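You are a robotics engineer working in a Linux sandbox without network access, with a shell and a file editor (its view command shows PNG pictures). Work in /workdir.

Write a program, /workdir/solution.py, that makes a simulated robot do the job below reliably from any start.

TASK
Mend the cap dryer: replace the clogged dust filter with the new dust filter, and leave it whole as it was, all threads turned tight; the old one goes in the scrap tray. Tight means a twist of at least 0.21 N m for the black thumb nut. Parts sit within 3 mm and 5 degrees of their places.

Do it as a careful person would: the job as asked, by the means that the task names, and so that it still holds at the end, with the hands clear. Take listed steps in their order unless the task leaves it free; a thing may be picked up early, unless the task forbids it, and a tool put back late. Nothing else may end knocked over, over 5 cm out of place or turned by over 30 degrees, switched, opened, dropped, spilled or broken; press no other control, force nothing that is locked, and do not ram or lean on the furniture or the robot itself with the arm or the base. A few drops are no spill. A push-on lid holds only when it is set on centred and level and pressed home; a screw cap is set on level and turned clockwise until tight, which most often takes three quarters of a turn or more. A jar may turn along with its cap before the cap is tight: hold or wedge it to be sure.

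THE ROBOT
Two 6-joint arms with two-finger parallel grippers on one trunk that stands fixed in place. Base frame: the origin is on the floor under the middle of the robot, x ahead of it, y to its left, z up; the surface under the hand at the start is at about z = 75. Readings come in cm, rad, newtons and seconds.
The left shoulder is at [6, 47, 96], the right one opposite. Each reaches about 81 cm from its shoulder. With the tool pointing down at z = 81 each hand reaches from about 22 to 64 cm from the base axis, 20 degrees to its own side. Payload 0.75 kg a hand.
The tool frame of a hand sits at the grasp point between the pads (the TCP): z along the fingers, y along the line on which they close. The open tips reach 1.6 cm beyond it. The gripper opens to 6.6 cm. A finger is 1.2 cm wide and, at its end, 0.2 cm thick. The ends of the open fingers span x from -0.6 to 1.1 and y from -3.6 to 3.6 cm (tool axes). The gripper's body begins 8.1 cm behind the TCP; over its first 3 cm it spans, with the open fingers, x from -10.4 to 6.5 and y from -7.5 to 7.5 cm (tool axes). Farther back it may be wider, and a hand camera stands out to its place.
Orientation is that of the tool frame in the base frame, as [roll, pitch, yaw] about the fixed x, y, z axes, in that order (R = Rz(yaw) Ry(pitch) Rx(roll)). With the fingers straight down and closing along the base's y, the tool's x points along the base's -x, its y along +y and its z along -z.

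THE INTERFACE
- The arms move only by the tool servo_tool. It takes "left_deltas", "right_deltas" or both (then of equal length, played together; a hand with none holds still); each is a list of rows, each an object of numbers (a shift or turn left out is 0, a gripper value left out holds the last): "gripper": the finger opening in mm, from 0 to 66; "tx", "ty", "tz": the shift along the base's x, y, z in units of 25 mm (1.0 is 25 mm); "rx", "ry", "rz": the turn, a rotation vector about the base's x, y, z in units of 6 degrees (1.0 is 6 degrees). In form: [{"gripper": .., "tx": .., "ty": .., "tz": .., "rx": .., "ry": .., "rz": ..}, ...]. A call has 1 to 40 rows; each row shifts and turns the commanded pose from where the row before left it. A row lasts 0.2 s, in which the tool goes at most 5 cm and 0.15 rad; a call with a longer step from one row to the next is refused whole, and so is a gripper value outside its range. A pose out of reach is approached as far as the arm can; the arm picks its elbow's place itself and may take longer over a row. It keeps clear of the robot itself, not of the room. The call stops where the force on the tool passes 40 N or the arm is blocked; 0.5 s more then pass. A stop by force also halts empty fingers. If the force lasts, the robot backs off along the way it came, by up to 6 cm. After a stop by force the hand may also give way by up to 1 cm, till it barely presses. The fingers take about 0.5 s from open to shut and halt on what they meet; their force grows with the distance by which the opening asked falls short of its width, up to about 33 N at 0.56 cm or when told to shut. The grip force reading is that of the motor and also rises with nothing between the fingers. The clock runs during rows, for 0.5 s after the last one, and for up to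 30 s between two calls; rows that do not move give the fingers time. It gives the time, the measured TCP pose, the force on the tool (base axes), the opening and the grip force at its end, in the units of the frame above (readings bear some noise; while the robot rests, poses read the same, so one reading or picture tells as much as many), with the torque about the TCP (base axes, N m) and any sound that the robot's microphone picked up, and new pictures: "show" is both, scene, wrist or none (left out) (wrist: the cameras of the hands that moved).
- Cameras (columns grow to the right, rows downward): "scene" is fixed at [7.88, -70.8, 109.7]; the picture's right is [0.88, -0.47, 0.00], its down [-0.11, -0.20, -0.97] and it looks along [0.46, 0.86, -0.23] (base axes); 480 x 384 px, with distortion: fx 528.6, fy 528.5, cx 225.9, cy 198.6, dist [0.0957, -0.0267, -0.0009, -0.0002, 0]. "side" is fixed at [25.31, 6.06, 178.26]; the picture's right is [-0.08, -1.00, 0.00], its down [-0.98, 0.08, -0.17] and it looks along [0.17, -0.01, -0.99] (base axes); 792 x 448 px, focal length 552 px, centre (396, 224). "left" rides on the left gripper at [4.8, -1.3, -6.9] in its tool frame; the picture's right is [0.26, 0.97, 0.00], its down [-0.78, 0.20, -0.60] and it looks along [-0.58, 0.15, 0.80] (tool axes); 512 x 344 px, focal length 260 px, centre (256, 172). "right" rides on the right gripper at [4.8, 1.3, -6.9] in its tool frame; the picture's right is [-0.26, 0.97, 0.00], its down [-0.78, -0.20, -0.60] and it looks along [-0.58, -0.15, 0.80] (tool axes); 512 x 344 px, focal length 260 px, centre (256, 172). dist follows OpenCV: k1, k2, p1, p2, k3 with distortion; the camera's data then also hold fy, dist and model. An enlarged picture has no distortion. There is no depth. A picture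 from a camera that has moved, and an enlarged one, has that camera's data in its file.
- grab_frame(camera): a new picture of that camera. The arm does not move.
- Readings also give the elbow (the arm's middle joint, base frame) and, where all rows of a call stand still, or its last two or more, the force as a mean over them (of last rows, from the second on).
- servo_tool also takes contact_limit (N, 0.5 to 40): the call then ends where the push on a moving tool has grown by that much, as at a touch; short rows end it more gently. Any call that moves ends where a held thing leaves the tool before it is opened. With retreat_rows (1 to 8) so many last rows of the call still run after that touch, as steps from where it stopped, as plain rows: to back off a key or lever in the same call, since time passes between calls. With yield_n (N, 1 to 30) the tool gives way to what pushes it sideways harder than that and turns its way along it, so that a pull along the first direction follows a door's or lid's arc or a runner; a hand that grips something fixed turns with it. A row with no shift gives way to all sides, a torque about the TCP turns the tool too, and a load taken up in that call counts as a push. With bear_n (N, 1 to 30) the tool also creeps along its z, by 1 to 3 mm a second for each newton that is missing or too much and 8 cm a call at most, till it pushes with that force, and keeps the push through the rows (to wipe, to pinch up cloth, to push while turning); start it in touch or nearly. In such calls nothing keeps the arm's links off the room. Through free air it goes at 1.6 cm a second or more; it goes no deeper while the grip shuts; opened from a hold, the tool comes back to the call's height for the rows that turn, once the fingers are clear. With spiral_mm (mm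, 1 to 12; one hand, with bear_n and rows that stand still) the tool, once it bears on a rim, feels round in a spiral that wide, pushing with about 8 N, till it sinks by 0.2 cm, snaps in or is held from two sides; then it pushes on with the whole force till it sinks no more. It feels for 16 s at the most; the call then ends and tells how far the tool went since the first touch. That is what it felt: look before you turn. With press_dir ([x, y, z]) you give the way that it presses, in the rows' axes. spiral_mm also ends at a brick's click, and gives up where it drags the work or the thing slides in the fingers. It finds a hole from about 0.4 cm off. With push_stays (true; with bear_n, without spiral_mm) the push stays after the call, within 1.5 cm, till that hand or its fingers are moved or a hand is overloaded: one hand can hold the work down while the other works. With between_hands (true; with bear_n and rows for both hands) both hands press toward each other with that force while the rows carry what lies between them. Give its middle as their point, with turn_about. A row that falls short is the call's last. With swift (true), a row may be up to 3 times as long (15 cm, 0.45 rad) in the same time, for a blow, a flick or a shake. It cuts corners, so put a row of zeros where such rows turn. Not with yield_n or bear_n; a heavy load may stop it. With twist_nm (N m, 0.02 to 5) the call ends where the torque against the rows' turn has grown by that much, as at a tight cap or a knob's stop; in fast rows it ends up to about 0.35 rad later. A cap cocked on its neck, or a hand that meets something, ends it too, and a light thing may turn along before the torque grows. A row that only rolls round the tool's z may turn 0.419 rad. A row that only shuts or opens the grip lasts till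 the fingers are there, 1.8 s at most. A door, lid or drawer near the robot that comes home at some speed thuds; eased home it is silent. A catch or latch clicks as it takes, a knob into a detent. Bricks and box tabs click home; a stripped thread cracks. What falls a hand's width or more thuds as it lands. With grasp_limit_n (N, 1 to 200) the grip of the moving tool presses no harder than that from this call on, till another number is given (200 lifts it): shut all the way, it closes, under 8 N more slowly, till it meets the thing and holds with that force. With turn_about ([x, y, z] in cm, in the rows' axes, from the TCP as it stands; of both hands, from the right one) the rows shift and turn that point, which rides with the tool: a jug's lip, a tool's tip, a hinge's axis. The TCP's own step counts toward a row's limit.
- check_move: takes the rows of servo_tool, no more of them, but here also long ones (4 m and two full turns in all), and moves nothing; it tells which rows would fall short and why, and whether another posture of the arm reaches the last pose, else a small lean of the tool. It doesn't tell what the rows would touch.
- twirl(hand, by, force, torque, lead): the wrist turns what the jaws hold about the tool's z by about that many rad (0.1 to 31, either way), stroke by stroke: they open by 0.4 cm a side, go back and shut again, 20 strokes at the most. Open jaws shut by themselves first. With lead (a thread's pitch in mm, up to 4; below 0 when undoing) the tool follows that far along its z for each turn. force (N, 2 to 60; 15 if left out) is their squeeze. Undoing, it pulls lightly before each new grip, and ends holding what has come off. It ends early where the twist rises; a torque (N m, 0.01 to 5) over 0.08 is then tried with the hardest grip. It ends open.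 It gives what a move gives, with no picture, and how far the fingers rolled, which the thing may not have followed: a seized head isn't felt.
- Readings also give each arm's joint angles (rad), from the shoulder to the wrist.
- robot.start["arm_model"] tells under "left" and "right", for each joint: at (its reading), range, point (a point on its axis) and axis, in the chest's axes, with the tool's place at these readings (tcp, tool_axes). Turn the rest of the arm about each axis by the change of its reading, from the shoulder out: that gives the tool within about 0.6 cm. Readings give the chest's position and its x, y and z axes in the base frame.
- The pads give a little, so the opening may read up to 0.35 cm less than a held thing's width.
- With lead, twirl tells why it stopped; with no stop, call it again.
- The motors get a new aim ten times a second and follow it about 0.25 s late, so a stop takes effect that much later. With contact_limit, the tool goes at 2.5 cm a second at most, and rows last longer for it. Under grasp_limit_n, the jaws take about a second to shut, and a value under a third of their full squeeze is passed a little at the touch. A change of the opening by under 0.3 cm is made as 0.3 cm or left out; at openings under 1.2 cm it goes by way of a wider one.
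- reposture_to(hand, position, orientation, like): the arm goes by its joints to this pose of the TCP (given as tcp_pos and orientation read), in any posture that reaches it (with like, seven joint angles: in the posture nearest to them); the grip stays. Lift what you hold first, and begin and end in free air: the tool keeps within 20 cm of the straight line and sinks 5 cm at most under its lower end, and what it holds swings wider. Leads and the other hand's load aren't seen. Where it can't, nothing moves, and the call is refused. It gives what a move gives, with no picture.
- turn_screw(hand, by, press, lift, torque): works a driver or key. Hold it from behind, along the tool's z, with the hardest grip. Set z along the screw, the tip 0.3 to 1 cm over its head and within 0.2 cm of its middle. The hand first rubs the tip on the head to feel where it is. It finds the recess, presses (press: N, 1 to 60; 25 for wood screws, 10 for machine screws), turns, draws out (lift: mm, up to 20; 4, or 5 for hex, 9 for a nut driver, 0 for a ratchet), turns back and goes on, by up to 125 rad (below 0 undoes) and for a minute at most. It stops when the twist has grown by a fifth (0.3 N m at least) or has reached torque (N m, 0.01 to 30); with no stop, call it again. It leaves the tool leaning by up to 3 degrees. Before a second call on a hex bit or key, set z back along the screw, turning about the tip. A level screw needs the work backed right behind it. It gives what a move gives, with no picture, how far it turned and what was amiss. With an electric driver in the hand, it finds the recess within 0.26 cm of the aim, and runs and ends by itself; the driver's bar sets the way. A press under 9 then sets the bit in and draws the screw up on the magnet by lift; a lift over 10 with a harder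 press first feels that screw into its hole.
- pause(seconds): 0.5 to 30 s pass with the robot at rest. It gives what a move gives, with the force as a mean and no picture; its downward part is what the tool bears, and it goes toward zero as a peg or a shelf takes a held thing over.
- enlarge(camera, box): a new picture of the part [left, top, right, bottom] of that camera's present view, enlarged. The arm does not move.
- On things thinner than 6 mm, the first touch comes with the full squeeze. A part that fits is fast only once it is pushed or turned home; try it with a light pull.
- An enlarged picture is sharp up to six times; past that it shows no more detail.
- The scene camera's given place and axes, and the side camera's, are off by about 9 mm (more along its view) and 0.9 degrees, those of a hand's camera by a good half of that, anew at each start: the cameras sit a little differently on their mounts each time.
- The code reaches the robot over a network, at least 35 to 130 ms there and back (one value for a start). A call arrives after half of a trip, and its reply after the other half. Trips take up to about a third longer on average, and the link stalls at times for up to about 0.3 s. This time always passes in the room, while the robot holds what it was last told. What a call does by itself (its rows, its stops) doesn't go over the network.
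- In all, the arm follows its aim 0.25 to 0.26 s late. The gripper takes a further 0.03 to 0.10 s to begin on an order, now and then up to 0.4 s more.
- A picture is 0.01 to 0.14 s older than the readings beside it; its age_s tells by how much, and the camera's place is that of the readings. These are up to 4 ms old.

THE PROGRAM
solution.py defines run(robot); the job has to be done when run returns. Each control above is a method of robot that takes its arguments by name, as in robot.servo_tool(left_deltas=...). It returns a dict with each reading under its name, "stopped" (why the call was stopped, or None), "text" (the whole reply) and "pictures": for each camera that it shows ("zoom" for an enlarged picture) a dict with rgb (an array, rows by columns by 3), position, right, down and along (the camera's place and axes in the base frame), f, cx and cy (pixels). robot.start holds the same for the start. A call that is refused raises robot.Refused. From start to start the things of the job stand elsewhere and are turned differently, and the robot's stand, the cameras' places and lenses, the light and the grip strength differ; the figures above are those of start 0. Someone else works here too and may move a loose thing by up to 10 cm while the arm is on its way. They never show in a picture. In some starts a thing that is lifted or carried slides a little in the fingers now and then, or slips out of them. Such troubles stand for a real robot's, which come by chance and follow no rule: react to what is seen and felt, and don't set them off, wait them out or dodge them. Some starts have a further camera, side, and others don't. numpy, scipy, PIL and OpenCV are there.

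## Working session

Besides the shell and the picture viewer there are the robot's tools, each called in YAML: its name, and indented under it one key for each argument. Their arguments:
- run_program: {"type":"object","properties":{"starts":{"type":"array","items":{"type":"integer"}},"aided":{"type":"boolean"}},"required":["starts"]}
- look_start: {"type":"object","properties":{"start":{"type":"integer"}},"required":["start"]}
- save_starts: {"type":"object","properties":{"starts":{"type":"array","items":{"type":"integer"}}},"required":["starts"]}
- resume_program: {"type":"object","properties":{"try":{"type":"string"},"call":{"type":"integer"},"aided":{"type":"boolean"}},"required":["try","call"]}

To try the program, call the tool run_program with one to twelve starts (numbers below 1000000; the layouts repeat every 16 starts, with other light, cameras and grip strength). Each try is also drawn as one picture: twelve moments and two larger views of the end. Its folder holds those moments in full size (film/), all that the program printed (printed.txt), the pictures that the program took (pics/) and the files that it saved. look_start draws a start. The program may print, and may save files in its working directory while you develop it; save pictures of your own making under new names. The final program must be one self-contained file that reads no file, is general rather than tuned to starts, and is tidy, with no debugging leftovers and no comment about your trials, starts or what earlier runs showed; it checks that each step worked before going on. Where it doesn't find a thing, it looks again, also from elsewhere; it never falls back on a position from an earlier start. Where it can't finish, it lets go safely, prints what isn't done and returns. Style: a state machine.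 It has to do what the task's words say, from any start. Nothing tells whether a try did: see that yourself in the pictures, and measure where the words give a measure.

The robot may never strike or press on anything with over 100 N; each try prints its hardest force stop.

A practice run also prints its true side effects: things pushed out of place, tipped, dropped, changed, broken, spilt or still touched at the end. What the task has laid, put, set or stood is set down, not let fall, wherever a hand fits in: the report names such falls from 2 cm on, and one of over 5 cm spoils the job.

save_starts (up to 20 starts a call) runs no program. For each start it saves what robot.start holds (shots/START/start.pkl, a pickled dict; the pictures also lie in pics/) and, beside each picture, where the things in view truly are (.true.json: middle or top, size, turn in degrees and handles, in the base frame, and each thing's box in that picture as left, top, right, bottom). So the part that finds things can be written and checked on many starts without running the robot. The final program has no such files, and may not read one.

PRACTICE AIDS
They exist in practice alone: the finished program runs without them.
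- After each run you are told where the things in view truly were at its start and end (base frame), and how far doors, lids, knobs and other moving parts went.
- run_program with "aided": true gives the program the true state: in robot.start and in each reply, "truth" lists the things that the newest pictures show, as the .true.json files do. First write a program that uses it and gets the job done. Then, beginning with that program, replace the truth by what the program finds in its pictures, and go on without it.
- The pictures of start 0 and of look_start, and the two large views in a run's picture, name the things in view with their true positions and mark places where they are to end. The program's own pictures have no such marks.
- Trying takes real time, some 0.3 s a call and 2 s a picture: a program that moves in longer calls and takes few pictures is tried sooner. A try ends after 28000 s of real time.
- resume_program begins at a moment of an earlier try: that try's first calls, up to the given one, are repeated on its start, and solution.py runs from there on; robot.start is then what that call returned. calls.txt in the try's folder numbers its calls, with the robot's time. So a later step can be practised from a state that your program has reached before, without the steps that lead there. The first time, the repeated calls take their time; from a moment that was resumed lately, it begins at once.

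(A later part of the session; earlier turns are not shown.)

run_program:
  starts: [177,179,165,167,172,174,173,178]

```text
start 177: the program ran to its end; ended at 2092 s after 1030 calls; force stops 0; side effects: none; picture: runs/048_start177/film.png
truly, at the start (base frame, cm): dryer base middle [45.5, 12.4, 81.5], turned -84.0 degrees; dust filter middle [31.6, 27.0, 77.0], turned -139.0 degrees; air hood middle [45.5, 12.4, 88.0], turned -84.0 degrees; dome cage middle [45.5, 12.4, 93.1], turned -84.0 degrees; black thumb nut middle [44.7, 20.6, 82.5], turned -84.0 degrees; black thumb nut middle [46.3, 4.2, 82.5], turned -84.0 degrees; dryer scrap top [50.3, -24.3, 76.2], turned -90.0 degrees; cap dryer board middle [40.1, 0.1, 75.4], turned -90.0 degrees; scrap tray middle [50.3, -24.3, 77.0], turned -90.0 degrees; cap dryer leaflet middle [73.0, -7.7, 88.3], turned -85.0 degrees
truly, at the end (base frame, cm): dryer base middle [51.5, 15.4, 81.5], turned -112.0 degrees; dust filter middle [51.5, 15.5, 82.5], turned -71.0 degrees; air hood middle [51.5, 15.3, 88.0], turned -112.0 degrees; dome cage middle [35.4, 4.1, 79.7], turned 145.0 degrees; black thumb nut middle [54.5, 23.0, 82.5], turned 134.0 degrees; black thumb nut middle [40.5, 7.8, 76.7], turned -132.0 degrees; clogged dust filter middle [57.1, -30.2, 77.4], turned 133.0 degrees; dryer scrap top [57.3, -30.2, 76.2], turned -94.0 degrees; box lid middle [56.3, 50.8, 85.0], turned -88.0 degrees; cap brush middle [50.9, -43.1, 76.6], turned -61.0 degrees; baseball cap middle [59.4, 50.4, 82.4], its own corners [[46.5, 58.4, 78.8], [46.5, 44.1, 77.7], [67.3, 43.0, 81.0], [67.0, 56.6, 83.2]], 71% lying open; baseball cap middle [57.2, 51.4, 79.9], its own corners [[42.3, 58.0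, 76.5], [43.3, 43.0, 76.3], [64.3, 43.8, 76.5], [70.0, 60.7, 81.2]], 68% lying open; storage box middle [56.3, 50.8, 80.0], turned -88.0 degrees
truly, parts that move: lint roller roll turns from 0 (shut) to 360 (open) degrees: 0 at the start, 0 to 0 on the way, 0 at the end
    wrench () 0.1693578639436243
    wrench () 0.37351855908341247
    wrench () 0.4119113707251597
916 t=1749 real=2069 RECOVER first thumb nut !!!!!! the first thumb nut has slid off its seat
960 t=1824 real=2165 RECOVER first thumb nut !!!!!! the first thumb nut doesn't show on its seat
1027 t=2076 real=2732 GIVE_UP first thumb nut !!!!!! the first thumb nut can't be found
1027 t=2076 real=2732 GIVE_UP first thumb nut !!!!!! the first thumb nut can't be found
Stopped, because the first thumb nut can't be found. Not done: first thumb nut to the dryer; dome cage to the dryer.

start 179: the program ran to its end; ended at 2354 s after 1130 calls; force stops 0; side effects: none; picture: runs/048_start179/film.png
truly, at the start (base frame, cm): dryer base middle [36.7, -8.9, 81.5], turned -98.0 degrees; dust filter middle [36.0, 21.9, 77.0], turned 78.0 degrees; air hood middle [36.7, -8.9, 88.0], turned -98.0 degrees; dome cage middle [36.7, -8.9, 93.1], turned -98.0 degrees; black thumb nut middle [37.8, -0.8, 82.5], turned -98.0 degrees; black thumb nut middle [35.5, -17.0, 82.5], turned -98.0 degrees; dryer scrap top [53.5, -27.2, 76.2], turned -89.0 degrees; cap dryer board middle [43.1, -2.8, 75.4], turned -89.0 degrees; scrap tray middle [53.5, -27.2, 77.0], turned -89.0 degrees; cap brush middle [50.9, -47.8, 76.6], turned -62.0 degrees; lint roller roll middle [52.2, -65.7, 77.6], turned to 0.0 degrees (shut 0.0, open 360.0); sponge middle [69.0, -53.5, 76.6]; cap dryer leaflet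 middle [76.0, 1.5, 88.3], turned -84.0 degrees
truly, at the end (base frame, cm): dryer base middle [36.6, -10.9, 81.5], turned -95.0 degrees; dust filter middle [36.6, -10.9, 82.5], turned 160.0 degrees; air hood middle [36.5, -11.0, 88.0], turned -95.0 degrees; dome cage middle [36.6, -11.0, 93.1], turned -95.0 degrees; black thumb nut middle [37.3, -2.7, 82.5], turned -44.0 degrees; black thumb nut middle [35.8, -19.0, 82.5], turned -55.0 degrees; clogged dust filter middle [53.5, -27.5, 77.4], turned -14.0 degrees; dryer scrap top [53.8, -27.0, 76.2], turned -89.0 degrees; box lid middle [56.3, 45.8, 85.0], turned -88.0 degrees; baseball cap middle [59.4, 45.5, 82.4], its own corners [[46.5, 53.4, 78.8], [46.5, 39.1, 77.7], [67.3, 38.0, 81.0], [67.0, 51.6, 83.2]], 71% lying open; baseball cap middle [57.2, 46.4, 79.9], its own corners [[42.3, 53.0, 76.5], [43.3, 38.0, 76.3], [64.3, 38.8, 76.5], [70.0, 55.7, 81.2]], 68% lying open; cap brush middle [50.9, -47.8, 76.6], turned -62.0 degrees; baseball cap middle [56.9, 46.4, 79.6], its own corners [[43.3, 53.6, 75.6], [43.9, 38.2, 75.6], [64.7, 40.3, 76.4], [64.8, 53.9, 76.6]], 70% lying open; storage box middle [56.3, 45.8, 80.0], turned -88.0 degrees
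truly, parts that move: lint roller roll turns from 0 (shut) to 360 (open) degrees: 0 at the start, 0 to 0 on the way, 0 at the end
    wrench () 0.14014681860127756
    wrench () 0.3767873255835442
    wrench () 0.42239128772503265
    wrench () 0.32112866818003494
    wrench () 0.39583846012079216
1129 t=2348 real=2887 FINISH  
The new dust filter is in, the dryer is whole with both nuts tight, and the old filter is in the tray.

start 165: the program ran to its end; ended at 2347 s after 1248 calls; force stops 0; side effects: none; picture: runs/048_start165/film.png
truly, at the start (base frame, cm): dryer base middle [39.2, 5.7, 81.5], turned -134.0 degrees; dust filter middle [36.9, 36.1, 77.0], turned -165.0 degrees; air hood middle [39.2, 5.7, 88.0], turned -134.0 degrees; dome cage middle [39.2, 5.7, 93.1], turned -134.0 degrees; black thumb nut middle [45.0, 11.6, 82.5], turned -134.0 degrees; black thumb nut middle [33.5, -0.1, 82.5], turned -134.0 degrees; dryer scrap top [49.7, -13.4, 76.2], turned -90.0 degrees; cap dryer board middle [39.8, 11.2, 75.4], turned -90.0 degrees; scrap tray middle [49.7, -13.4, 77.0], turned -90.0 degrees; cap brush middle [50.9, -32.8, 76.6], turned -62.0 degrees
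truly, at the end (base frame, cm): dryer base middle [39.8, 6.8, 81.5], turned -128.0 degrees; dust filter middle [39.8, 6.8, 82.5], turned -113.0 degrees; air hood middle [39.9, 6.7, 88.0], turned -128.0 degrees; dome cage middle [39.8, 6.7, 93.1], turned -128.0 degrees; black thumb nut middle [44.9, 13.2, 82.5], turned 91.0 degrees; black thumb nut middle [34.7, 0.3, 82.5], turned 129.0 degrees; clogged dust filter middle [51.2, -14.3, 77.4], turned 135.0 degrees; dryer scrap top [51.1, -13.9, 76.2], turned -91.0 degrees; lint roller roll middle [52.2, -50.7, 77.6], turned to 0.0 degrees (shut 0.0, open 360.0); cap brush middle [50.9, -32.8, 76.6], turned -62.0 degrees; box lid middle [56.3, 60.8, 85.0], turned -88.0 degrees; lint roller middle [51.5, -55.8, 77.6], turned 82.0 degrees; baseball cap middle [59.4, 60.4, 82.4], its own corners [[46.5, 68.4, 78.8], [46.5, 54.1, 77.7], [67.3, 53.0, 81.0], [67.0, 66.6, 83.2]], 71% lying open
truly, parts that move: lint roller roll turns from 0 (shut) to 360 (open) degrees: 0 at the start, 0 to 0 on the way, 0 at the end
    wrench () 0.08480435281044463
    wrench () 0.048912165814407174
    wrench () 0.03407756653863619
    wrench () 0.050457348435792734
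    wrench () 0.06827835919052799
    wrench () 0.05394130543218972
    wrench () 0.0779539925833472
    wrench () 0.022223437641175917
    wrench () 0.2617416484280496
    wrench () 0.379998126964534
    wrench () 0.36537171017879455
    wrench () 0.40819869774519923
    wrench () 0.0
    wrench () 0.3075927203194193
1247 t=2338 real=2848 FINISH  
The new dust filter is in, the dryer is whole with both nuts tight, and the old filter is in the tray.

start 167: the program ran to its end; ended at 2308 s after 1071 calls; force stops 0; side effects: none; picture: runs/048_start167/film.png
truly, at the start (base frame, cm): dryer base middle [36.8, 8.6, 81.5], turned -94.0 degrees; dust filter middle [35.6, 27.6, 77.0], turned -3.0 degrees; air hood middle [36.8, 8.6, 88.0], turned -94.0 degrees; dome cage middle [36.8, 8.6, 93.1], turned -94.0 degrees; black thumb nut middle [37.4, 16.8, 82.5], turned -94.0 degrees; black thumb nut middle [36.2, 0.4, 82.5], turned -94.0 degrees; dryer scrap top [53.6, -20.1, 76.2], turned -90.0 degrees; cap dryer board middle [43.5, 4.4, 75.4], turned -90.0 degrees; scrap tray middle [53.6, -20.1, 77.0], turned -90.0 degrees; box lid middle [56.3, 50.8, 85.0], turned -88.0 degrees; baseball cap middle [59.4, 50.5, 82.4], its own corners [[46.5, 58.4, 78.8], [46.5, 44.1, 77.7], [67.3, 43.0, 81.0], [67.0, 56.6, 83.2]], 71% lying open
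truly, at the end (base frame, cm): dryer base middle [36.9, 8.3, 81.5], turned -89.0 degrees; dust filter middle [36.9, 8.3, 82.5], turned 86.0 degrees; air hood middle [36.9, 8.2, 88.0], turned -89.0 degrees; dome cage middle [37.0, 8.2, 93.1], turned -89.0 degrees; black thumb nut middle [36.7, 16.5, 82.5], turned -155.0 degrees; black thumb nut middle [37.0, 0.1, 82.5], turned 145.0 degrees; clogged dust filter middle [54.2, -19.5, 77.4], turned 166.0 degrees; dryer scrap top [53.7, -19.9, 76.2], turned -90.0 degrees; box lid middle [56.3, 50.8, 85.0], turned -88.0 degrees; cap brush middle [50.9, -42.8, 76.6], turned -62.0 degrees; baseball cap middle [59.4, 50.5, 82.4], its own corners [[46.5, 58.4, 78.8], [46.5, 44.1, 77.7], [67.3, 43.0, 81.0], [67.0, 56.6, 83.2]], 71% lying open; baseball cap middle [57.2, 51.4, 79.9], its own corners [[42.3, 58.0, 76.5], [43.3, 43.0, 76.3], [64.3, 43.8, 76.5], [70.0, 60.7, 81.2]], 68% lying open; storage box middle [56.3, 50.8, 80.0], turned -88.0 degrees; lint roller roll middle [52.2, -60.7, 77.6], turned to 0.0 degrees (shut 0.0, open 360.0)
truly, parts that move: lint roller roll turns from 0 (shut) to 360 (open) degrees: 0 at the start, 0 to 0 on the way, 0 at the end
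154 t=415 real=603 RECOVER first thumb nut !!!!!! stopped in row 3 (left hand): the held thing left the tool; the commanded pose is now the measured one
    wrench () 0.39747769590385507
    wrench () 0.3383012745897982
857 t=1850 real=2154 RECOVER first thumb nut !!!!!! the first thumb nut doesn't find its seat
    wrench () 0.08082528395845856
    wrench () 0.44860125530404327
    wrench () 0.3688175894536293
1070 t=2300 real=2730 FINISH  
The new dust filter is in, the dryer is whole with both nuts tight, and the old filter is in the tray.

start 172: the program ran to its end; ended at 2340 s after 1241 calls; force stops 0; side effects: none; picture: runs/048_start172/film.png
truly, at the start (base frame, cm): dryer base middle [36.1, 13.5, 81.5], turned -128.0 degrees; dust filter middle [33.2, 35.3, 77.0], turned -88.0 degrees; air hood middle [36.1, 13.5, 88.0], turned -128.0 degrees; dome cage middle [36.1, 13.5, 93.1], turned -128.0 degrees; black thumb nut middle [41.1, 20.0, 82.5], turned -128.0 degrees; black thumb nut middle [31.1, 7.0, 82.5], turned -128.0 degrees; dryer scrap top [46.5, -12.5, 76.2], turned -90.0 degrees; scrap tray middle [46.5, -12.5, 77.0], turned -90.0 degrees; cap dryer board middle [36.5, 12.0, 75.4], turned -90.0 degrees; box lid middle [51.3, 60.8, 85.0], turned -88.0 degrees; baseball cap middle [54.4, 60.4, 82.4], its own corners [[41.5, 68.4, 78.8], [41.5, 54.1, 77.7], [62.3, 53.0, 81.0], [62.0, 66.6, 83.2]], 71% lying open; baseball cap middle [52.2, 61.4, 79.9], its own corners [[37.3, 68.0, 76.5], [38.3, 53.0, 76.3], [59.3, 53.8, 76.5], [65.0, 70.7, 81.2]], 68% lying open; baseball cap middle [51.9, 61.4, 79.6], its own corners [[38.3, 68.6, 75.6], [38.9, 53.2, 75.6], [59.7, 55.3, 76.4], [59.8, 68.9, 76.6]], 70% lying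 open; storage box middle [51.3, 60.8, 80.0], turned -88.0 degrees; cap brush middle [45.9, -32.8, 76.6], turned -62.0 degrees; cap dryer leaflet middle [71.6, 13.0, 88.3], turned -92.0 degrees
truly, at the end (base frame, cm): dryer base middle [35.2, 14.3, 81.5], turned -122.0 degrees; dust filter middle [35.2, 14.3, 82.5], turned -32.0 degrees; air hood middle [35.1, 14.3, 88.0], turned -122.0 degrees; dome cage middle [35.1, 14.3, 93.1], turned -122.0 degrees; black thumb nut middle [39.5, 21.3, 82.5], turned 163.0 degrees; black thumb nut middle [30.8, 7.4, 82.5], turned 30.0 degrees; clogged dust filter middle [46.8, -12.5, 77.4], turned -177.0 degrees; dryer scrap top [46.8, -12.7, 76.2], turned -90.0 degrees; lint roller roll middle [47.2, -50.7, 77.6], turned to 0.0 degrees (shut 0.0, open 360.0); cap brush middle [45.9, -32.8, 76.6], turned -62.0 degrees; box lid middle [51.3, 60.8, 85.0], turned -88.0 degrees; lint roller middle [46.5, -55.8, 77.6], turned 82.0 degrees; baseball cap middle [54.4, 60.4, 82.4], its own corners [[41.5, 68.4, 78.8], [41.5, 54.1, 77.7], [62.3, 53.0, 81.0], [62.0, 66.6, 83.2]], 71% lying open; baseball cap middle [52.2, 61.4, 79.9], its own corners [[37.3, 68.0, 76.5], [38.3, 53.0, 76.3], [59.3, 53.8, 76.5], [65.0, 70.7, 81.2]], 68% lying open; baseball cap middle [51.9, 61.4, 79.6], its own corners [[38.3, 68.6, 75.6], [38.9, 53.2, 75.6], [59.7, 55.3, 76.4], [59.8, 68.9, 76.6]], 70% lying open; storage box middle [51.3, 60.8, 80.0], turned -88.0 degrees
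truly, parts that move: lint roller roll turns from 0 (shut) to 360 (open) degrees: 0 at the start, 0 to 0 on the way, 0 at the end
574 t=1187 real=1461 RECOVER filter guard !!!!!! the filter guard isn't where it was
    wrench () 0.0642450795679617
    wrench () 0.1204165715775303
    wrench () 0.11150219554872176
    wrench () 0.02042392824376027
    wrench () 0.05407210747817934
    wrench () 0.030874112743930558
    wrench () 0.12003264793271884
    wrench () 0.08144813954202103
    wrench () 0.3016176245140616
    wrench () 0.3764611635765566
    wrench () 0.039881999025376896
    wrench () 0.38048653442625846
    wrench () 0.4163529002484294
1240 t=2332 real=2853 FINISH  
The new dust filter is in, the dryer is whole with both nuts tight, and the old filter is in the tray.

start 174: the program ran to its end; ended at 2249 s after 1108 calls; force stops 0; side effects: none; picture: runs/048_start174/film.png
truly, at the start (base frame, cm): dryer base middle [29.0, 3.3, 81.5], turned -86.0 degrees; dust filter middle [33.0, 20.8, 77.0], turned -94.0 degrees; air hood middle [29.0, 3.3, 88.0], turned -86.0 degrees; dome cage middle [29.0, 3.3, 93.1], turned -86.0 degrees; black thumb nut middle [28.4, 11.5, 82.5], turned -86.0 degrees; black thumb nut middle [29.6, -4.8, 82.5], turned -86.0 degrees; dryer scrap top [40.6, -16.9, 76.2], turned 161.0 degrees; cap dryer board middle [36.0, 0.2, 75.4], turned -90.0 degrees; scrap tray middle [40.6, -16.9, 77.0], turned 161.0 degrees; box lid middle [51.3, 50.8, 85.0], turned -88.0 degrees; baseball cap middle [54.4, 50.4, 82.4], its own corners [[41.5, 58.4, 78.8], [41.5, 44.1, 77.7], [62.3, 43.0, 81.0], [62.0, 56.6, 83.2]], 71% lying open; baseball cap middle [52.2, 51.4, 79.9], its own corners [[37.3, 58.0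, 76.5], [38.3, 43.0, 76.3], [59.3, 43.8, 76.5], [65.0, 60.7, 81.2]], 68% lying open; baseball cap middle [51.9, 51.4, 79.6], its own corners [[38.3, 58.6, 75.6], [38.9, 43.2, 75.6], [59.7, 45.3, 76.4], [59.8, 58.9, 76.6]], 70% lying open; storage box middle [51.3, 50.8, 80.0], turned -88.0 degrees; cap dryer leaflet middle [68.0, -1.8, 88.3], turned -96.0 degrees
truly, at the end (base frame, cm): dryer base middle [29.3, 3.6, 81.5], turned -84.0 degrees; dust filter middle [29.3, 3.5, 82.5], turned 2.0 degrees; air hood middle [29.2, 3.5, 88.0], turned -84.0 degrees; dome cage middle [29.2, 3.5, 93.1], turned -84.0 degrees; black thumb nut middle [28.5, 11.8, 82.5], turned 93.0 degrees; black thumb nut middle [30.1, -4.6, 82.5], turned -78.0 degrees; clogged dust filter middle [40.4, -16.9, 77.4], turned 157.0 degrees; dryer scrap top [40.7, -16.9, 76.2], turned 161.0 degrees; box lid middle [51.3, 50.8, 85.0], turned -88.0 degrees; baseball cap middle [54.4, 50.4, 82.4], its own corners [[41.5, 58.4, 78.8], [41.5, 44.1, 77.7], [62.3, 43.0, 81.0], [62.0, 56.6, 83.2]], 71% lying open; cap brush middle [45.9, -42.8, 76.6], turned -62.0 degrees; baseball cap middle [52.2, 51.4, 79.9], its own corners [[37.3, 58.0, 76.5], [38.3, 43.0, 76.3], [59.3, 43.8, 76.5], [65.0, 60.7, 81.2]], 68% lying open; baseball cap middle [51.9, 51.4, 79.6], its own corners [[38.3, 58.6, 75.6], [38.9, 43.2, 75.6], [59.7, 45.3, 76.4], [59.8, 58.9, 76.6]], 70% lying open; storage box middle [51.3, 50.8, 80.0], turned -88.0 degrees; lint roller roll middle [47.2, -60.7, 77.6], turned to 0.0 degrees (shut 0.0, open 360.0); scrap tray middle [40.7, -16.9, 77.0], turned 161.0 degrees
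truly, parts that move: lint roller roll turns from 0 (shut) to 360 (open) degrees: 0 at the start, 0 to 0 on the way, 0 at the end
    wrench () 0.14622325783139734
    wrench () 0.2244941718027976
    wrench () 0.3673607102965194
    wrench () 0.42562274030115077
    wrench () 0.514712233918307
    wrench () 0.4378127386228413
1107 t=2239 real=2786 FINISH  
The new dust filter is in, the dryer is whole with both nuts tight, and the old filter is in the tray.

start 173: the program ran to its end; ended at 2133 s after 1008 calls; force stops 0; side effects: none; picture: runs/048_start173/film.png
truly, at the start (base frame, cm): dryer base middle [42.2, 27.9, 81.5], turned -61.0 degrees; dust filter middle [27.1, 30.6, 77.0], turned -89.0 degrees; air hood middle [42.2, 27.9, 88.0], turned -61.0 degrees; dome cage middle [42.2, 27.9, 93.1], turned -61.0 degrees; black thumb nut middle [38.2, 35.0, 82.5], turned -61.0 degrees; black thumb nut middle [46.2, 20.7, 82.5], turned -61.0 degrees; dryer scrap top [45.0, -6.3, 76.2], turned -20.0 degrees; box lid middle [51.3, 60.8, 85.0], turned -88.0 degrees; cap dryer board middle [37.4, 10.7, 75.4], turned -89.0 degrees; scrap tray middle [45.0, -6.3, 77.0], turned -20.0 degrees; baseball cap middle [54.4, 60.4, 82.4], its own corners [[41.5, 68.4, 78.8], [41.5, 54.1, 77.7], [62.3, 53.0, 81.0], [62.0, 66.6, 83.2]], 71% lying open; baseball cap middle [52.2, 61.4, 79.9], its own corners [[37.3, 68.0, 76.5], [38.3, 53.0, 76.3], [59.3, 53.8, 76.5], [65.0, 70.7, 81.2]], 68% lying open; storage box middle [51.3, 60.8, 80.0], turned -88.0 degrees; cap dryer leaflet middle [68.1, 21.3, 88.3], turned -94.0 degrees
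truly, at the end (base frame, cm): dryer base middle [41.1, 29.1, 81.5], turned -62.0 degrees; dust filter middle [41.1, 29.1, 82.5], turned 24.0 degrees; air hood middle [41.1, 29.0, 88.0], turned -62.0 degrees; dome cage middle [41.1, 28.9, 93.1], turned -62.0 degrees; black thumb nut middle [37.2, 36.3, 82.5], turned 123.0 degrees; black thumb nut middle [44.9, 21.9, 82.5], turned -55.0 degrees; clogged dust filter middle [45.6, -6.2, 77.4], turned 118.0 degrees; dryer scrap top [45.0, -6.1, 76.2], turned -20.0 degrees; box lid middle [51.3, 60.8, 85.0], turned -88.0 degrees; lint roller roll middle [47.2, -50.7, 77.6], turned to 0.0 degrees (shut 0.0, open 360.0); cap brush middle [45.9, -32.8, 76.6], turned -62.0 degrees; baseball cap middle [54.4, 60.4, 82.4], its own corners [[41.5, 68.4, 78.8], [41.5, 54.1, 77.7], [62.3, 53.0, 81.0], [62.0, 66.6, 83.2]], 71% lying open; lint roller middle [46.5, -55.8, 77.6], turned 82.0 degrees; baseball cap middle [52.2, 61.4, 79.9], its own corners [[37.3, 68.0, 76.5], [38.3, 53.0, 76.3], [59.3, 53.8, 76.5], [65.0, 70.7, 81.2]], 68% lying open; storage box middle [51.3, 60.8, 80.0], turned -88.0 degrees
truly, parts that move: lint roller roll turns from 0 (shut) to 360 (open) degrees: 0 at the start, 0 to 0 on the way, 0 at the end
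    wrench () 0.18884685512915247
    wrench () 0.379835893753935
    wrench () 0.41128147882660726
    wrench () 0.28782423937657253
    wrench () 0.38437154671930474
1007 t=2126 real=2493 FINISH  
The new dust filter is in, the dryer is whole with both nuts tight, and the old filter is in the tray.

start 178: the program ran to its end; ended at 2439 s after 1285 calls; force stops 0; side effects: none; picture: runs/048_start178/film.png
truly, at the start (base frame, cm): dryer base middle [48.3, 7.7, 81.5], turned -88.0 degrees; dust filter middle [34.9, 30.7, 77.0], turned 142.0 degrees; air hood middle [48.3, 7.7, 88.0], turned -88.0 degrees; dome cage middle [48.3, 7.7, 93.1], turned -88.0 degrees; black thumb nut middle [48.0, 15.9, 82.5], turned -88.0 degrees; black thumb nut middle [48.6, -0.5, 82.5], turned -88.0 degrees; dryer scrap top [51.2, -14.7, 76.2], turned -91.0 degrees; cap dryer board middle [41.5, 9.9, 75.4], turned -91.0 degrees; scrap tray middle [51.2, -14.7, 77.0], turned -91.0 degrees
truly, at the end (base frame, cm): dryer base middle [47.3, 6.5, 81.5], turned -90.0 degrees; dust filter middle [47.3, 6.5, 82.5], turned -128.0 degrees; air hood middle [47.2, 6.5, 88.0], turned -90.0 degrees; dome cage middle [47.0, 6.5, 93.1], turned -90.0 degrees; black thumb nut middle [47.2, 14.7, 82.5], turned 117.0 degrees; black thumb nut middle [47.3, -1.7, 82.5], turned 150.0 degrees; clogged dust filter middle [51.7, -14.3, 77.4], turned 165.0 degrees; dryer scrap top [51.4, -14.5, 76.2], turned -91.0 degrees; lint roller roll middle [52.2, -50.7, 77.6], turned to 0.0 degrees (shut 0.0, open 360.0); box lid middle [56.3, 60.8, 85.0], turned -88.0 degrees; cap brush middle [50.9, -32.8, 76.6], turned -62.0 degrees; lint roller middle [51.5, -55.8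, 77.6], turned 82.0 degrees; baseball cap middle [59.4, 60.5, 82.4], its own corners [[46.5, 68.4, 78.8], [46.5, 54.1, 77.7], [67.3, 53.0, 81.0], [67.0, 66.6, 83.2]], 71% lying open
truly, parts that move: lint roller roll turns from 0 (shut) to 360 (open) degrees: 0 at the start, 0 to 0 on the way, 0 at the end
    wrench () 0.08973410333174275
    wrench () 0.21908548948325257
    wrench () 0.31510336509974857
    wrench () 0.3568571674723604
    wrench () 0.28586920161351737
    wrench () 0.3780805632088048
1284 t=2431 real=2870 FINISH  
The new dust filter is in, the dryer is whole with both nuts tight, and the old filter is in the tray.
```

```bash
cd /workdir && cat /tmp/mc1.txt | tail -40; pgrep -af dev/mc.py; wc -l src/*.py; cat tools/lg.sh; cat /tmp/t1.py; cat /tmp/t2.py
```

```text
seed 12 layout 12 ok 114s []
seed 13 layout 13 ok 96s ['moved air hood']
seed 14 layout 14 ok 118s []
seed 15 layout 15 ok 115s ['moved second thumb nut']
seed 16 layout 0 ok 85s []
seed 17 layout 1 ok 116s []
seed 18 layout 2 ok 63s []
seed 19 layout 3 ok 189s []
seed 20 layout 4 ok 121s []
seed 21 layout 5 ok 132s []
seed 22 layout 6 ok 88s []
seed 23 layout 7 ok 172s []
   106 src/a_math.py
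   191 src/b_solids.py
   236 src/c_vision.py
    76 src/d_hand.py
    66 src/e_chain.py
   197 src/f_arm.py
    80 src/g_belief.py
   182 src/h_parts.py
   295 src/i_plan.py
   779 src/j_job.py
  2208 total
#!/bin/bash
# usage: lg.sh RUN [n0 [n1]] ; compact log
awk -v a=${2:-0} -v b=${3:-99999} '{ if ($0 ~ /^[0-9]+ t=/) n=$1+0; if (n>=a && n<=b) print }' /workdir/runs/$1/log.txt | cut -c1-${W:-175} | sed 's/ off \[.*//' | grep -v "${X:-^    [0-9]* sight ok\|^    bear 3}"
exec(open('/workdir/dev/off.py').read())
run=sys.argv[1]; last=None
for f in sorted(glob.glob(f'/workdir/runs/{run}/v*.pkl')):
    v,j=load(f); b=j.bench
    if b.tray is None: continue
    pts=apply(b.tray,grid(span(-6,6,1),span(-6,6,1),[2.0]))
    if v.shows(pts,[Placed([BASE],b.dryer)]).mean()<0.45: continue
    T0=b.tray; ok=j.find_tray([v],T0,8.0)
    if ok:
        p=b.tray[:2,3]
        print(f[-8:-4],j.state.name,j.arm.name,j.part.name if j.steps else '',p)
exec(open('/workdir/dev/off.py').read())
import re
for run in ['041_start112','046_start144','040_start98','046_start154','047_start162','047_start166','043_start121','043_start127']:
    L=[re.match(r'(\d+) t=\d+ real=\d+ (\w+) (.*)',l) for l in open(f'/workdir/runs/{run}/log.txt')]; L=[(int(m[1]),m[2],m[3][:10]) for m in L if m]
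    print(run); D0=None
    for k,(n,s,p) in enumerate(L):
        if s in('UNSCREW','SCREW','HAUL_BACK','FINISH','TIGHTEN') or (L[k-1][1] in('DRAW_OFF',) and s=='CARRY') or (L[k-1][1]=='TIGHTEN'):
            j=load(f'/workdir/runs/{run}/s%04d.pkl'%n); D=j.bench.dryer; D0=D if D0 is None else D0
            print('   ',n,s,p,j.arm.name,(D-D0)[:2,3],'%.0f'%np.degrees(yaw_of(D)-yaw_of(D0)),'out %.1f'%j.part.turns_out if j.steps and isinstance(j.part,Nut) else '')
```

```bash
cd /workdir && cat runs/048_start177/printed.txt | tail -60 | cut -c1-220
```

```text
    wrench () 0.1693578639436243
    wrench () 0.37351855908341247
    wrench () 0.4119113707251597
916 t=1749 real=2069 RECOVER first thumb nut !!!!!! the first thumb nut has slid off its seat
960 t=1824 real=2165 RECOVER first thumb nut !!!!!! the first thumb nut doesn't show on its seat
1027 t=2076 real=2732 GIVE_UP first thumb nut !!!!!! the first thumb nut can't be found
1027 t=2076 real=2732 GIVE_UP first thumb nut !!!!!! the first thumb nut can't be found
Stopped, because the first thumb nut can't be found. Not done: first thumb nut to the dryer; dome cage to the dryer.
```

```bash
cd /workdir && cat src/j_job.py | sed -n 1,400p
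```

```text
# ---------------------------------------------------------------- the job

TIGHT = 0.21        # N m, as the task asks
TIGHT_AIM = 0.36    # well above that, as the reading isn't exact
PATIENCE = 20       # how many troubles are put up with
LOOKOUTS = ((40, 16), (45, -8), (34, 26), (48, -18), (48, 12), (32, 0))
# the looks for a lost part: how far from its last place in x and y, from what height, and within what radius
SEARCHES = [(0.0, 0.0, 24.0, 11.0), (0.0, 0.0, 30.0, 14.0), (0.0, 0.0, 38.0, 28.0)] + [
    (far * math.cos(a), far * math.sin(a), 26.0, 12.0) for far, count in ((14, 6), (28, 12)) for a in around(count)]


class State(enum.Enum):
    """Each state is run by the method of Job with its name, which gives the next state."""

    (SURVEY, CHOOSE, UNSCREW, DRAW_OFF, LOOK_ROUND, PLAN, MAKE_ROOM, APPROACH, GRASP, LIFT, CARRY, SET_DOWN, PEEK,
     SEAT, RELEASE, SCREW, HAUL_BACK, TIGHTEN, RECOVER, BACK_OFF, SEARCH, GIVE_UP, FINISH, END) = range(24)


def teal_spots(view):
    """Pixels in the middle of the view's teal patches, the largest first."""
    mask = ((view.tones[..., 1] < -2.0) & (view.tones[..., 2] < -0.8)).astype(np.uint8)
    _, _, stats, middles = cv2.connectedComponentsWithStats(mask)
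    areas = stats[1:, cv2.CC_STAT_AREA]
    return [middles[1 + k] + 0.5 for k in np.argsort(-areas)[:4] if areas[k] > 60]


def is_red(warmth, purple):
    return (warmth > 2.0) & (purple > 0.9)


def is_wood(warmth, purple):
    return (warmth - 2 * purple > 0.5) & (purple < 0.5)


def levelled(T, z=BOARD_TOP):
    return upright(T[0, 3], T[1, 3], z, yaw_of(T))


class Job:
    def __init__(self, robot):
        self.robot, self.arms = robot, [Arm(robot, "left"), Arm(robot, "right")]
        self.belief = Belief(self.arms)
        self.bench = bench = Bench(self.belief)
        self.planner = Planner(bench, self.arms)
        outer = [bench.cage, *bench.nuts, bench.hood, bench.guard, bench.charcoal]
        self.steps = ([(part, Site.BOARD) for part in outer] + [(bench.clogged, Site.TRAY)]
                      + [(part, Site.DRYER) for part in [bench.fresh] + outer[::-1]])
        self.state, self.troubles, self.last_trouble, self.stops = State.SURVEY, 0, "", 0
        self.arm = self.arms[1]
        self.hold = self.site = self.taker = self.target = self.stroke = self.anchor = self.droop = self.home = None
        self.creep, self.hauls = np.eye(4), 0   # how the strokes have moved the dryer from its home

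    def run(self):
        while self.state is not State.END:
            try:
                self.state = getattr(self, self.state.name.lower())()
            except (Trouble, self.robot.Refused) as trouble:
                self.note(trouble)
                self.state = State.RECOVER
            if self.troubles >= PATIENCE and self.state in (State.RECOVER, State.PLAN):
                self.state = State.GIVE_UP

    def note(self, trouble):
        self.troubles, self.last_trouble = self.troubles + 1, str(trouble)

    @property
    def part(self):
        return self.steps[0][0]

    # ------------------------------------------------------------ moving about

    def travel(self, goal, opening=None):
        arm, holding = self.arm, self.steps and self.part.site is Site.HAND
        load = (self.part, self.hold) if holding else ()
        for T in self.planner.route(arm, goal, max(arm.opening, opening or 0), *load):
            way = arm.miss(T)
            if holding and -way[2] > max(2.0, norm(way[:2])):
                arm.descend(T)
            else:
                arm.go(T, 2.0 if holding else 3.0, opening)

    def rest(self):
        self.travel(shift(28, 42 * self.arm.side, BOARD_TOP + 34) @ pointing_down(math.pi, 0.1))

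    def use(self, arm):
        if self.arm is not arm:
            self.rest()
        self.arm = arm

    def look_from_above(self, point, height, used, either_arm=False):
        if either_arm and point[1] * self.arm.side < -13:
            self.use(self.arms[self.arm is self.arms[0]])
        used.append(self.planner.viewpoint(self.arm, np.array([point[0], point[1], BOARD_TOP]), height, used))
        self.travel(used[-1], WIDE_OPEN)
        if not self.arm.calibrated:
            self.arm.calibrate()
        return self.arm.look()

    # ------------------------------------------------------------ seeing

    def sight_dryer(self, view, radius=0.0, turns=(0.0,), but=None):
        solids, others = self.bench.dryer_model(but)
        if self.part.site is Site.HAND:
            others.append(Placed(self.part.solids, self.arm.T @ self.hold))
        return self.belief.sight(self.arm, view, solids, others, radius, turns)

    def find_dryer(self, view):
        """Find the dryer for the first time, by its base and by the teal knob of its cage."""
        bench, fits = self.bench, []
        solids = [BASE] + [Placed(part.solids, part.seat) for part in (bench.cage, bench.hood, *bench.nuts)]
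        knob = bench.cage.seat[2, 3] + bench.cage.top - 0.5
        starts = scan(view, [BASE], shift(*view.on_level(AIM_PIXEL, BOARD_TOP)), 22.0, HALF_ROUND, keep=5)
        for pixel in teal_spots(view):
            guess = shift(*view.on_level(pixel, BOARD_TOP + knob)[:2], BOARD_TOP)
            starts += [nudged(start, np.r_[0, 0, 0, np.cross(UP, twist_between(start, guess)[:3]) / knob])
                       for start in scan(view, [BASE], guess, 3.5, HALF_ROUND, keep=3)]
        for start in starts:
            spread = self.belief.spread_at(self.arm, start[:3, 3]) + spread_of(0.6, 0.6, 0.2, 0.01, 0.01, 0.05)
            near = locate(view, solids, start, spread_of(0.3, 0.3, 0.4, 0.04, 0.04, 0.05))[0]
            fits.append(fit_edges(view, solids, near.T, levelled(near.T), spread))
        best = max(fits, key=lambda fit: fit.merit, default=None)
        if best and best.holds(0.5, 120):
            self.belief.dryer = levelled(best.T)
            if not self.belief.take_in(self.arm, view, solids, (), best.T):
                self.belief.dryer = None

    def find_loose(self, view, part, guess, radius):
        """The fit of a part that lies within radius of guess, or None."""
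        bench = self.bench
        spread = spread_of(0.5, 0.5, 0.35, 0.03, 0.03, 0.1)
        fits = [fit for fit in locate(view, part.solids, guess, spread, bench.screens(part), radius, part.turns)
                if bench.could_lie(part, fit.T)]
        if fits and part is self.part and fits[0].holds(0.3, 12) and not fits[0].holds(0.8):
            fits[0] = self.try_tilts(view, fits[0])
        share, merit = (0.5, 0.0) if radius < 5 else (0.62, 13.0)
        return next((fit for fit in fits if fit.holds(share) and fit.merit > merit), None)

    def try_tilts(self, view, fit):
        """A clearly better fit of the part as leaning on something, or else the fit as it is."""
        part, middle = self.part, shift(z=self.part.hull[0].top / 2)
        starts = shift(z=0.3) @ fit.T @ middle @ spin("z", around(6)) @ spin("y", 0.35) @ spin("z", -around(6))
        spread, screens = spread_of(0.4, 0.4, 0.3, 0.12, 0.12, 0.1), self.bench.screens(part)
        best = max((locate(view, part.solids, T, spread, screens)[0] for T in starts @ inv(middle)),
                   key=lambda fit: fit.merit)
        return best if best.holds(0.75, 25) and best.merit > 1.3 * fit.merit and tilt_of(best.T) > TILTED else fit

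    def find_on_seat(self, view, part, rises=(0.0,)):
        """Whether the view shows the part on or over its seat. If it doesn't sit right there, it counts as astray."""
        seat, spread = self.bench.dryer @ part.seat, spread_of(0.3, 0.3, 0.3, 0.04, 0.04, 0.05)
        fit = max((locate(view, part.solids, shift(z=rise) @ seat, spread, self.bench.screens(part), 0.8)[0]
                   for rise in rises), key=lambda fit: fit.merit)
        off = twist_between(seat, fit.T)
        if not fit.holds(0.5) or fit.merit < 9 or off[2] < -0.7:
            return False
        right = norm(off[:2]) < part.leeway and abs(off[2]) < 0.35 and norm(off[3:5]) < 0.08
        part.site, part.pose = Site.DRYER if right or part.threaded else Site.ASTRAY, fit.T
        return True

    def find_bulky_parts(self, view):
        """Bring the places of the waiting hood and cage up to date. Gives those of them that the view shows."""
        found = []
        for part in (self.bench.hood, self.bench.cage):
            for radius in (1.5, 11.0) if part.site is Site.BOARD and part is not self.part else ():
                fit = self.find_loose(view, part, levelled(part.pose), radius)
                if fit and fit.holds(0.5, 60):
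                    part.pose = fit.T
                    found.append(part)
                    break
        return found

    def hood_offset(self, view):
        """How far the hood stands beside the middle of the base, as far as the view shows it."""
        bench, hood = self.bench, self.bench.hood
        seen = self.sight_dryer(view, 1.5, but=hood)
        spread = spread_of(0.15, 0.15, 0.1, 0.01, 0.01, 0.02)
        fit = fit_edges(view, hood.solids, bench.pose_of(hood), bench.pose_of(hood), spread, bench.screens(hood))
        return np.clip((inv(bench.dryer) @ fit.T if seen and fit.holds(0.5, 60) else hood.seat)[:2, 3], -0.2, 0.2)

    def find_tray(self, views, guess, radius):
        others = [Placed(part.hull, self.bench.pose_of(part)) for part in self.bench.standing()]
        if self.part.site is Site.HAND:
            others.append(Placed(self.part.hull, self.arm.T @ self.hold))
        tray, cover = find_patch(views, is_red, TRAY[0].half[:2], levelled(guess, BOARD_TOP + 2), radius,
                                 wrap(HALF_ROUND[:9], math.pi / 2), others)
        if cover > 0.4:
            self.bench.tray = levelled(tray)
        return cover > 0.4

    def find_board(self, views):
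        things = [Placed([BASE], self.bench.dryer), Placed(Cage.hull, self.bench.pose_of(self.bench.cage))]
        board, cover = find_patch(views, is_wood, BOARD_HALF, shift(42, 5, BOARD_TOP), 18.0,
                                  span(-0.12, 0.12, 0.02), things)
        return board if cover > 0.3 else None

    def tray_has_moved(self, view, distance):
        before = self.bench.tray
        if not self.find_tray([view], before, 12.0):
            self.arm.go(self.planner.above(self.arm, self.arm.T, 14.0, self.arm.opening), 1.5)
            if not self.find_tray([self.arm.look()], before, 16.0):
                raise Trouble("the tray isn't where it was")
            return True
        return norm((self.bench.tray - before)[:2, 3]) > distance

    def observe(self, radius, view=None):
        """Look at the part where it lies. Gives how far it is from where it was thought to be."""
        part, before, view = self.part, self.bench.pose_of(self.part), view or self.arm.look()
        if part.site is Site.DRYER:
            found = self.sight_dryer(view, radius)
        else:
            found = self.find_loose(view, part, levelled(before) if part.site is Site.BOARD else before, radius)
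            if found:
                part.pose, part.site = found.T, Site.ASTRAY if tilt_of(found.T) > TILTED else part.site
        if not found:
            raise Trouble("the %s isn't where it was" % part.name)
        moved = twist_between(before, self.bench.pose_of(part))
        return norm(moved[:3]) + 8 * abs(moved[5])

    def inspect_hold(self):
        """Look at how the part sits in the fingers, and give the view."""
        arm, part, view = self.arm, self.part, self.arm.look()
        if abs(arm.opening - part.width) > 0.45:
            raise Trouble("the %s isn't in the fingers" % part.name)
        held, across = arm.T @ self.hold, arm.T[:3, 1]
        swing = np.r_[np.cross(across, held[:3, 3] - apply(arm.T, PADS)), across]
        spread = spread_of(0.25, 0.25, 0.25, 0.02, 0.02, 0.06) + np.outer(swing, swing) * 0.12 ** 2
        best = locate(view, part.solids, held, spread, radius=0.8)[0]
        for angle in (0.15, -0.15, 0.3, -0.3, 0.5, -0.5):
            if best.share < 0.6:
                swung = arm.T @ shift(*PADS) @ spin("y", angle) @ shift(*-PADS) @ self.hold
                best = max(best, locate(view, part.solids, swung, spread, radius=0.8)[0], key=lambda fit: fit.merit)
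        if not best.holds(0.4, 15):
            raise Trouble("the %s can't be made out in the fingers" % part.name)
        self.hold = inv(arm.T) @ best.T
        return view

    # ------------------------------------------------------------ states: taking stock

    def survey(self):
        """Look about till both hands have seen the dryer, and the board, the tray and the new filter are found."""
        bench, views, used, sighted = self.bench, {}, {arm: [] for arm in self.arms}, set()
        for arm in self.arms:
            arm.go(self.planner.raised(arm, arm.T, BOARD_TOP + 30)[1], 2.0)
        for k, point in enumerate(LOOKOUTS * 2):
            self.use(self.arms[k % 2])
            for _ in range(2):
                aim = point if bench.dryer is None or self.arm in sighted else bench.dryer[:2, 3]
                view = self.look_from_above(aim, 38.0, used[self.arm])
                views[view] = self.arm
                if bench.dryer is None:
                    self.find_dryer(view)
                if bench.dryer is not None and self.sight_dryer(view, 3.0) and self.arm.calibrated:
                    sighted.add(self.arm)
            for view, arm in views.items():
                arm.place_view(view)
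            if len(sighted) == 2 and self.take_stock(views):
                return State.CHOOSE
        self.last_trouble = "the dryer, the new filter or the tray can't be found"
        return State.GIVE_UP

    def take_stock(self, views):
        bench, board = self.bench, self.find_board(views)
        if board is None or not self.find_tray(views, board, 34.0):
            return False
        fits = list(filter(None, (self.find_loose(view, bench.fresh, board, 32.0) for view in views)))
        if fits:
            bench.fresh.pose = max(fits, key=lambda fit: fit.merit).T
            bench.board, bench.fresh.site = board, Site.BOARD
        return bool(fits)

    def choose(self):
        part, site = self.steps[0]
        on_stud = isinstance(part, Nut) and part.site is Site.DRYER
        if part.site is site and (not on_stud or part.tight):
            self.steps, self.hauls = self.steps[1:], 0
            return State.CHOOSE if self.steps else State.FINISH
        if on_stud:
            return State.SCREW if site is Site.DRYER else State.UNSCREW
        return State.LOOK_ROUND

    def look_round(self):
        """See to the hood: the close views don't show it, and it is tall enough to be in the gripper's way."""
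        hood, used = self.bench.hood, []
        if hood.site is Site.BOARD and self.part is not hood:
            for height in (34.0, 38.0):
                view = self.look_from_above(hood.pose[:2, 3], height, used, either_arm=True)
                self.sight_dryer(view, 3.0)
                if hood in self.find_bulky_parts(view):
                    break
        elif self.steps[0] == (self.bench.cage, Site.DRYER):
            offs = [self.hood_offset(self.look_from_above(self.bench.dryer[:2, 3], 31.0, used)) for _ in range(2)]
            # the cage has play in the hood and the hood on its studs, so the cage is aimed between the two middles
            hood.seat[:2, 3] = np.mean(offs, axis=0)
            self.bench.cage.seat[:2, 3] = 0.35 * hood.seat[:2, 3]
        return State.PLAN

    # ------------------------------------------------------------ states: moving a part

    def plan(self):
        cage = self.bench.cage
        cost, arm, self.hold, self.site, self.taker = self.planner.transfer(*self.steps[0], self.arm)
        if cost >= (CROWDED if cage.site is Site.BOARD and not cage.shifted and self.part is not cage else np.inf):
            return State.MAKE_ROOM
        self.use(arm)
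        return State.APPROACH

    def make_room(self):
        """Have the bulkiest of the waiting parts put further aside."""
        waiting = [part for part in self.bench.standing(self.part) if part.site is Site.BOARD and not part.shifted]
        if not waiting:
            raise Trouble("no arm can move the %s" % self.part.name)
        part = max(waiting, key=lambda part: part.bulk)
        part.site, part.shifted = Site.ASTRAY, True
        self.steps.insert(0, (part, Site.BOARD))
        return State.PLAN

    def grasp_pose(self, rise=0.0):
        return shift(z=rise) @ self.bench.pose_of(self.part) @ inv(self.hold)

    def approach(self):
        part, arm = self.part, self.arm
        over = part.top - part.grip + 1.5
        self.travel(self.planner.above(arm, self.grasp_pose(), over + 3.0, part.gape), part.gape)
        if self.observe(3.5) > 2.0:
            return State.PLAN
        arm.go(self.planner.above(arm, self.grasp_pose(), over, part.gape), 1.0)
        return State.GRASP if self.observe(2.0) < 1.0 else State.PLAN

    def grasp(self):
        part, arm, bench = self.part, self.arm, self.bench
        arm.align(self.grasp_pose(part.top - part.grip + 1.0), 0.25, 2)
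        arm.descend(self.grasp_pose(0.2))
        if self.observe(1.0) > 0.6:
            raise Trouble("the %s has moved" % part.name)
        arm.align(self.grasp_pose(), 0.1, 3)
        before = arm.T
        arm.grip(0.0)
        if abs(arm.opening - part.width) > 0.35:
            raise Trouble("the fingers missed the %s" % part.name)
        self.hold = inv(before) @ bench.pose_of(part)
        return State.LIFT

    def lift(self):
        part, arm, bench = self.part, self.arm, self.bench
        start, site, part.pose = arm.T, part.site, bench.pose_of(part)
        part.site = Site.HAND
        if not arm.pull(shift(z=0.8) @ start, 4):
            arm.feel_slack()
            arm.go(start, 0.5)
            part.site = site
            raise Trouble("the %s doesn't come off" % part.name)
        arm.go(shift(z=bench.lift_from(part, part.pose, site)) @ start, 0.5)
        if site is Site.DRYER:
            self.belief.loosen(0.15, 0.02)
        self.inspect_hold()
        return State.CARRY

    def carry(self):
        part, arm, planner = self.part, self.arm, self.planner
        places = planner.places(part, self.site, self.taker)
        cost, self.target = planner.placing(arm, part, self.hold, self.site, *places)
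        if not np.isfinite(cost):
            if self.site is Site.BOARD:
                raise Trouble("there is no place for the %s" % part.name)
            self.site = Site.BOARD
            return State.CARRY
        if self.site is Site.DRYER:
            self.target = inv(self.bench.dryer) @ self.target
            return State.PEEK
        self.bench.bad_spots.append(self.target)   # till the part stands there
        self.travel(shift(z=self.bench.lift_from(part, self.target, self.site)) @ self.target @ inv(self.hold))
        return State.SET_DOWN

    def set_down(self):
        part, arm = self.part, self.arm
        view = self.inspect_hold()
        if self.site is Site.TRAY and self.tray_has_moved(view, 1.0):
            return State.CARRY
        arm.descend(shift(z=0.7) @ self.target @ inv(self.hold))
        if self.site is Site.TRAY and self.tray_has_moved(self.inspect_hold(), 1.7):
            raise Trouble("the tray has moved")
        arm.press_down(3.0)
        if (arm.T @ self.hold)[2, 3] > self.target[2, 3] + 0.7:
            raise Trouble("something is under the %s" % part.name)
        self.bench.bad_spots.pop()
        return State.RELEASE

    def peek(self):
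        """Sight the dryer beside the held part, from further places till enough of it has shown."""
        seen, used = 0, []
        while len(used) < 3 and seen < GOOD_VIEW:
            used.append(self.planner.peek(self.arm, self.part, self.hold, self.bench.dryer @ self.target, used))
            self.travel(used[-1])
            seen += self.sight_dryer(self.inspect_hold(), 2.5)
        if not seen:
            raise Trouble("the dryer can't be made out")
        return State.SEAT

    def seat(self):
        part, arm, bench = self.part, self.arm, self.bench
        inward = unit((arm.chain.shoulder - (bench.dryer @ part.seat)[:3, 3]) * (1, 1, 0))
```

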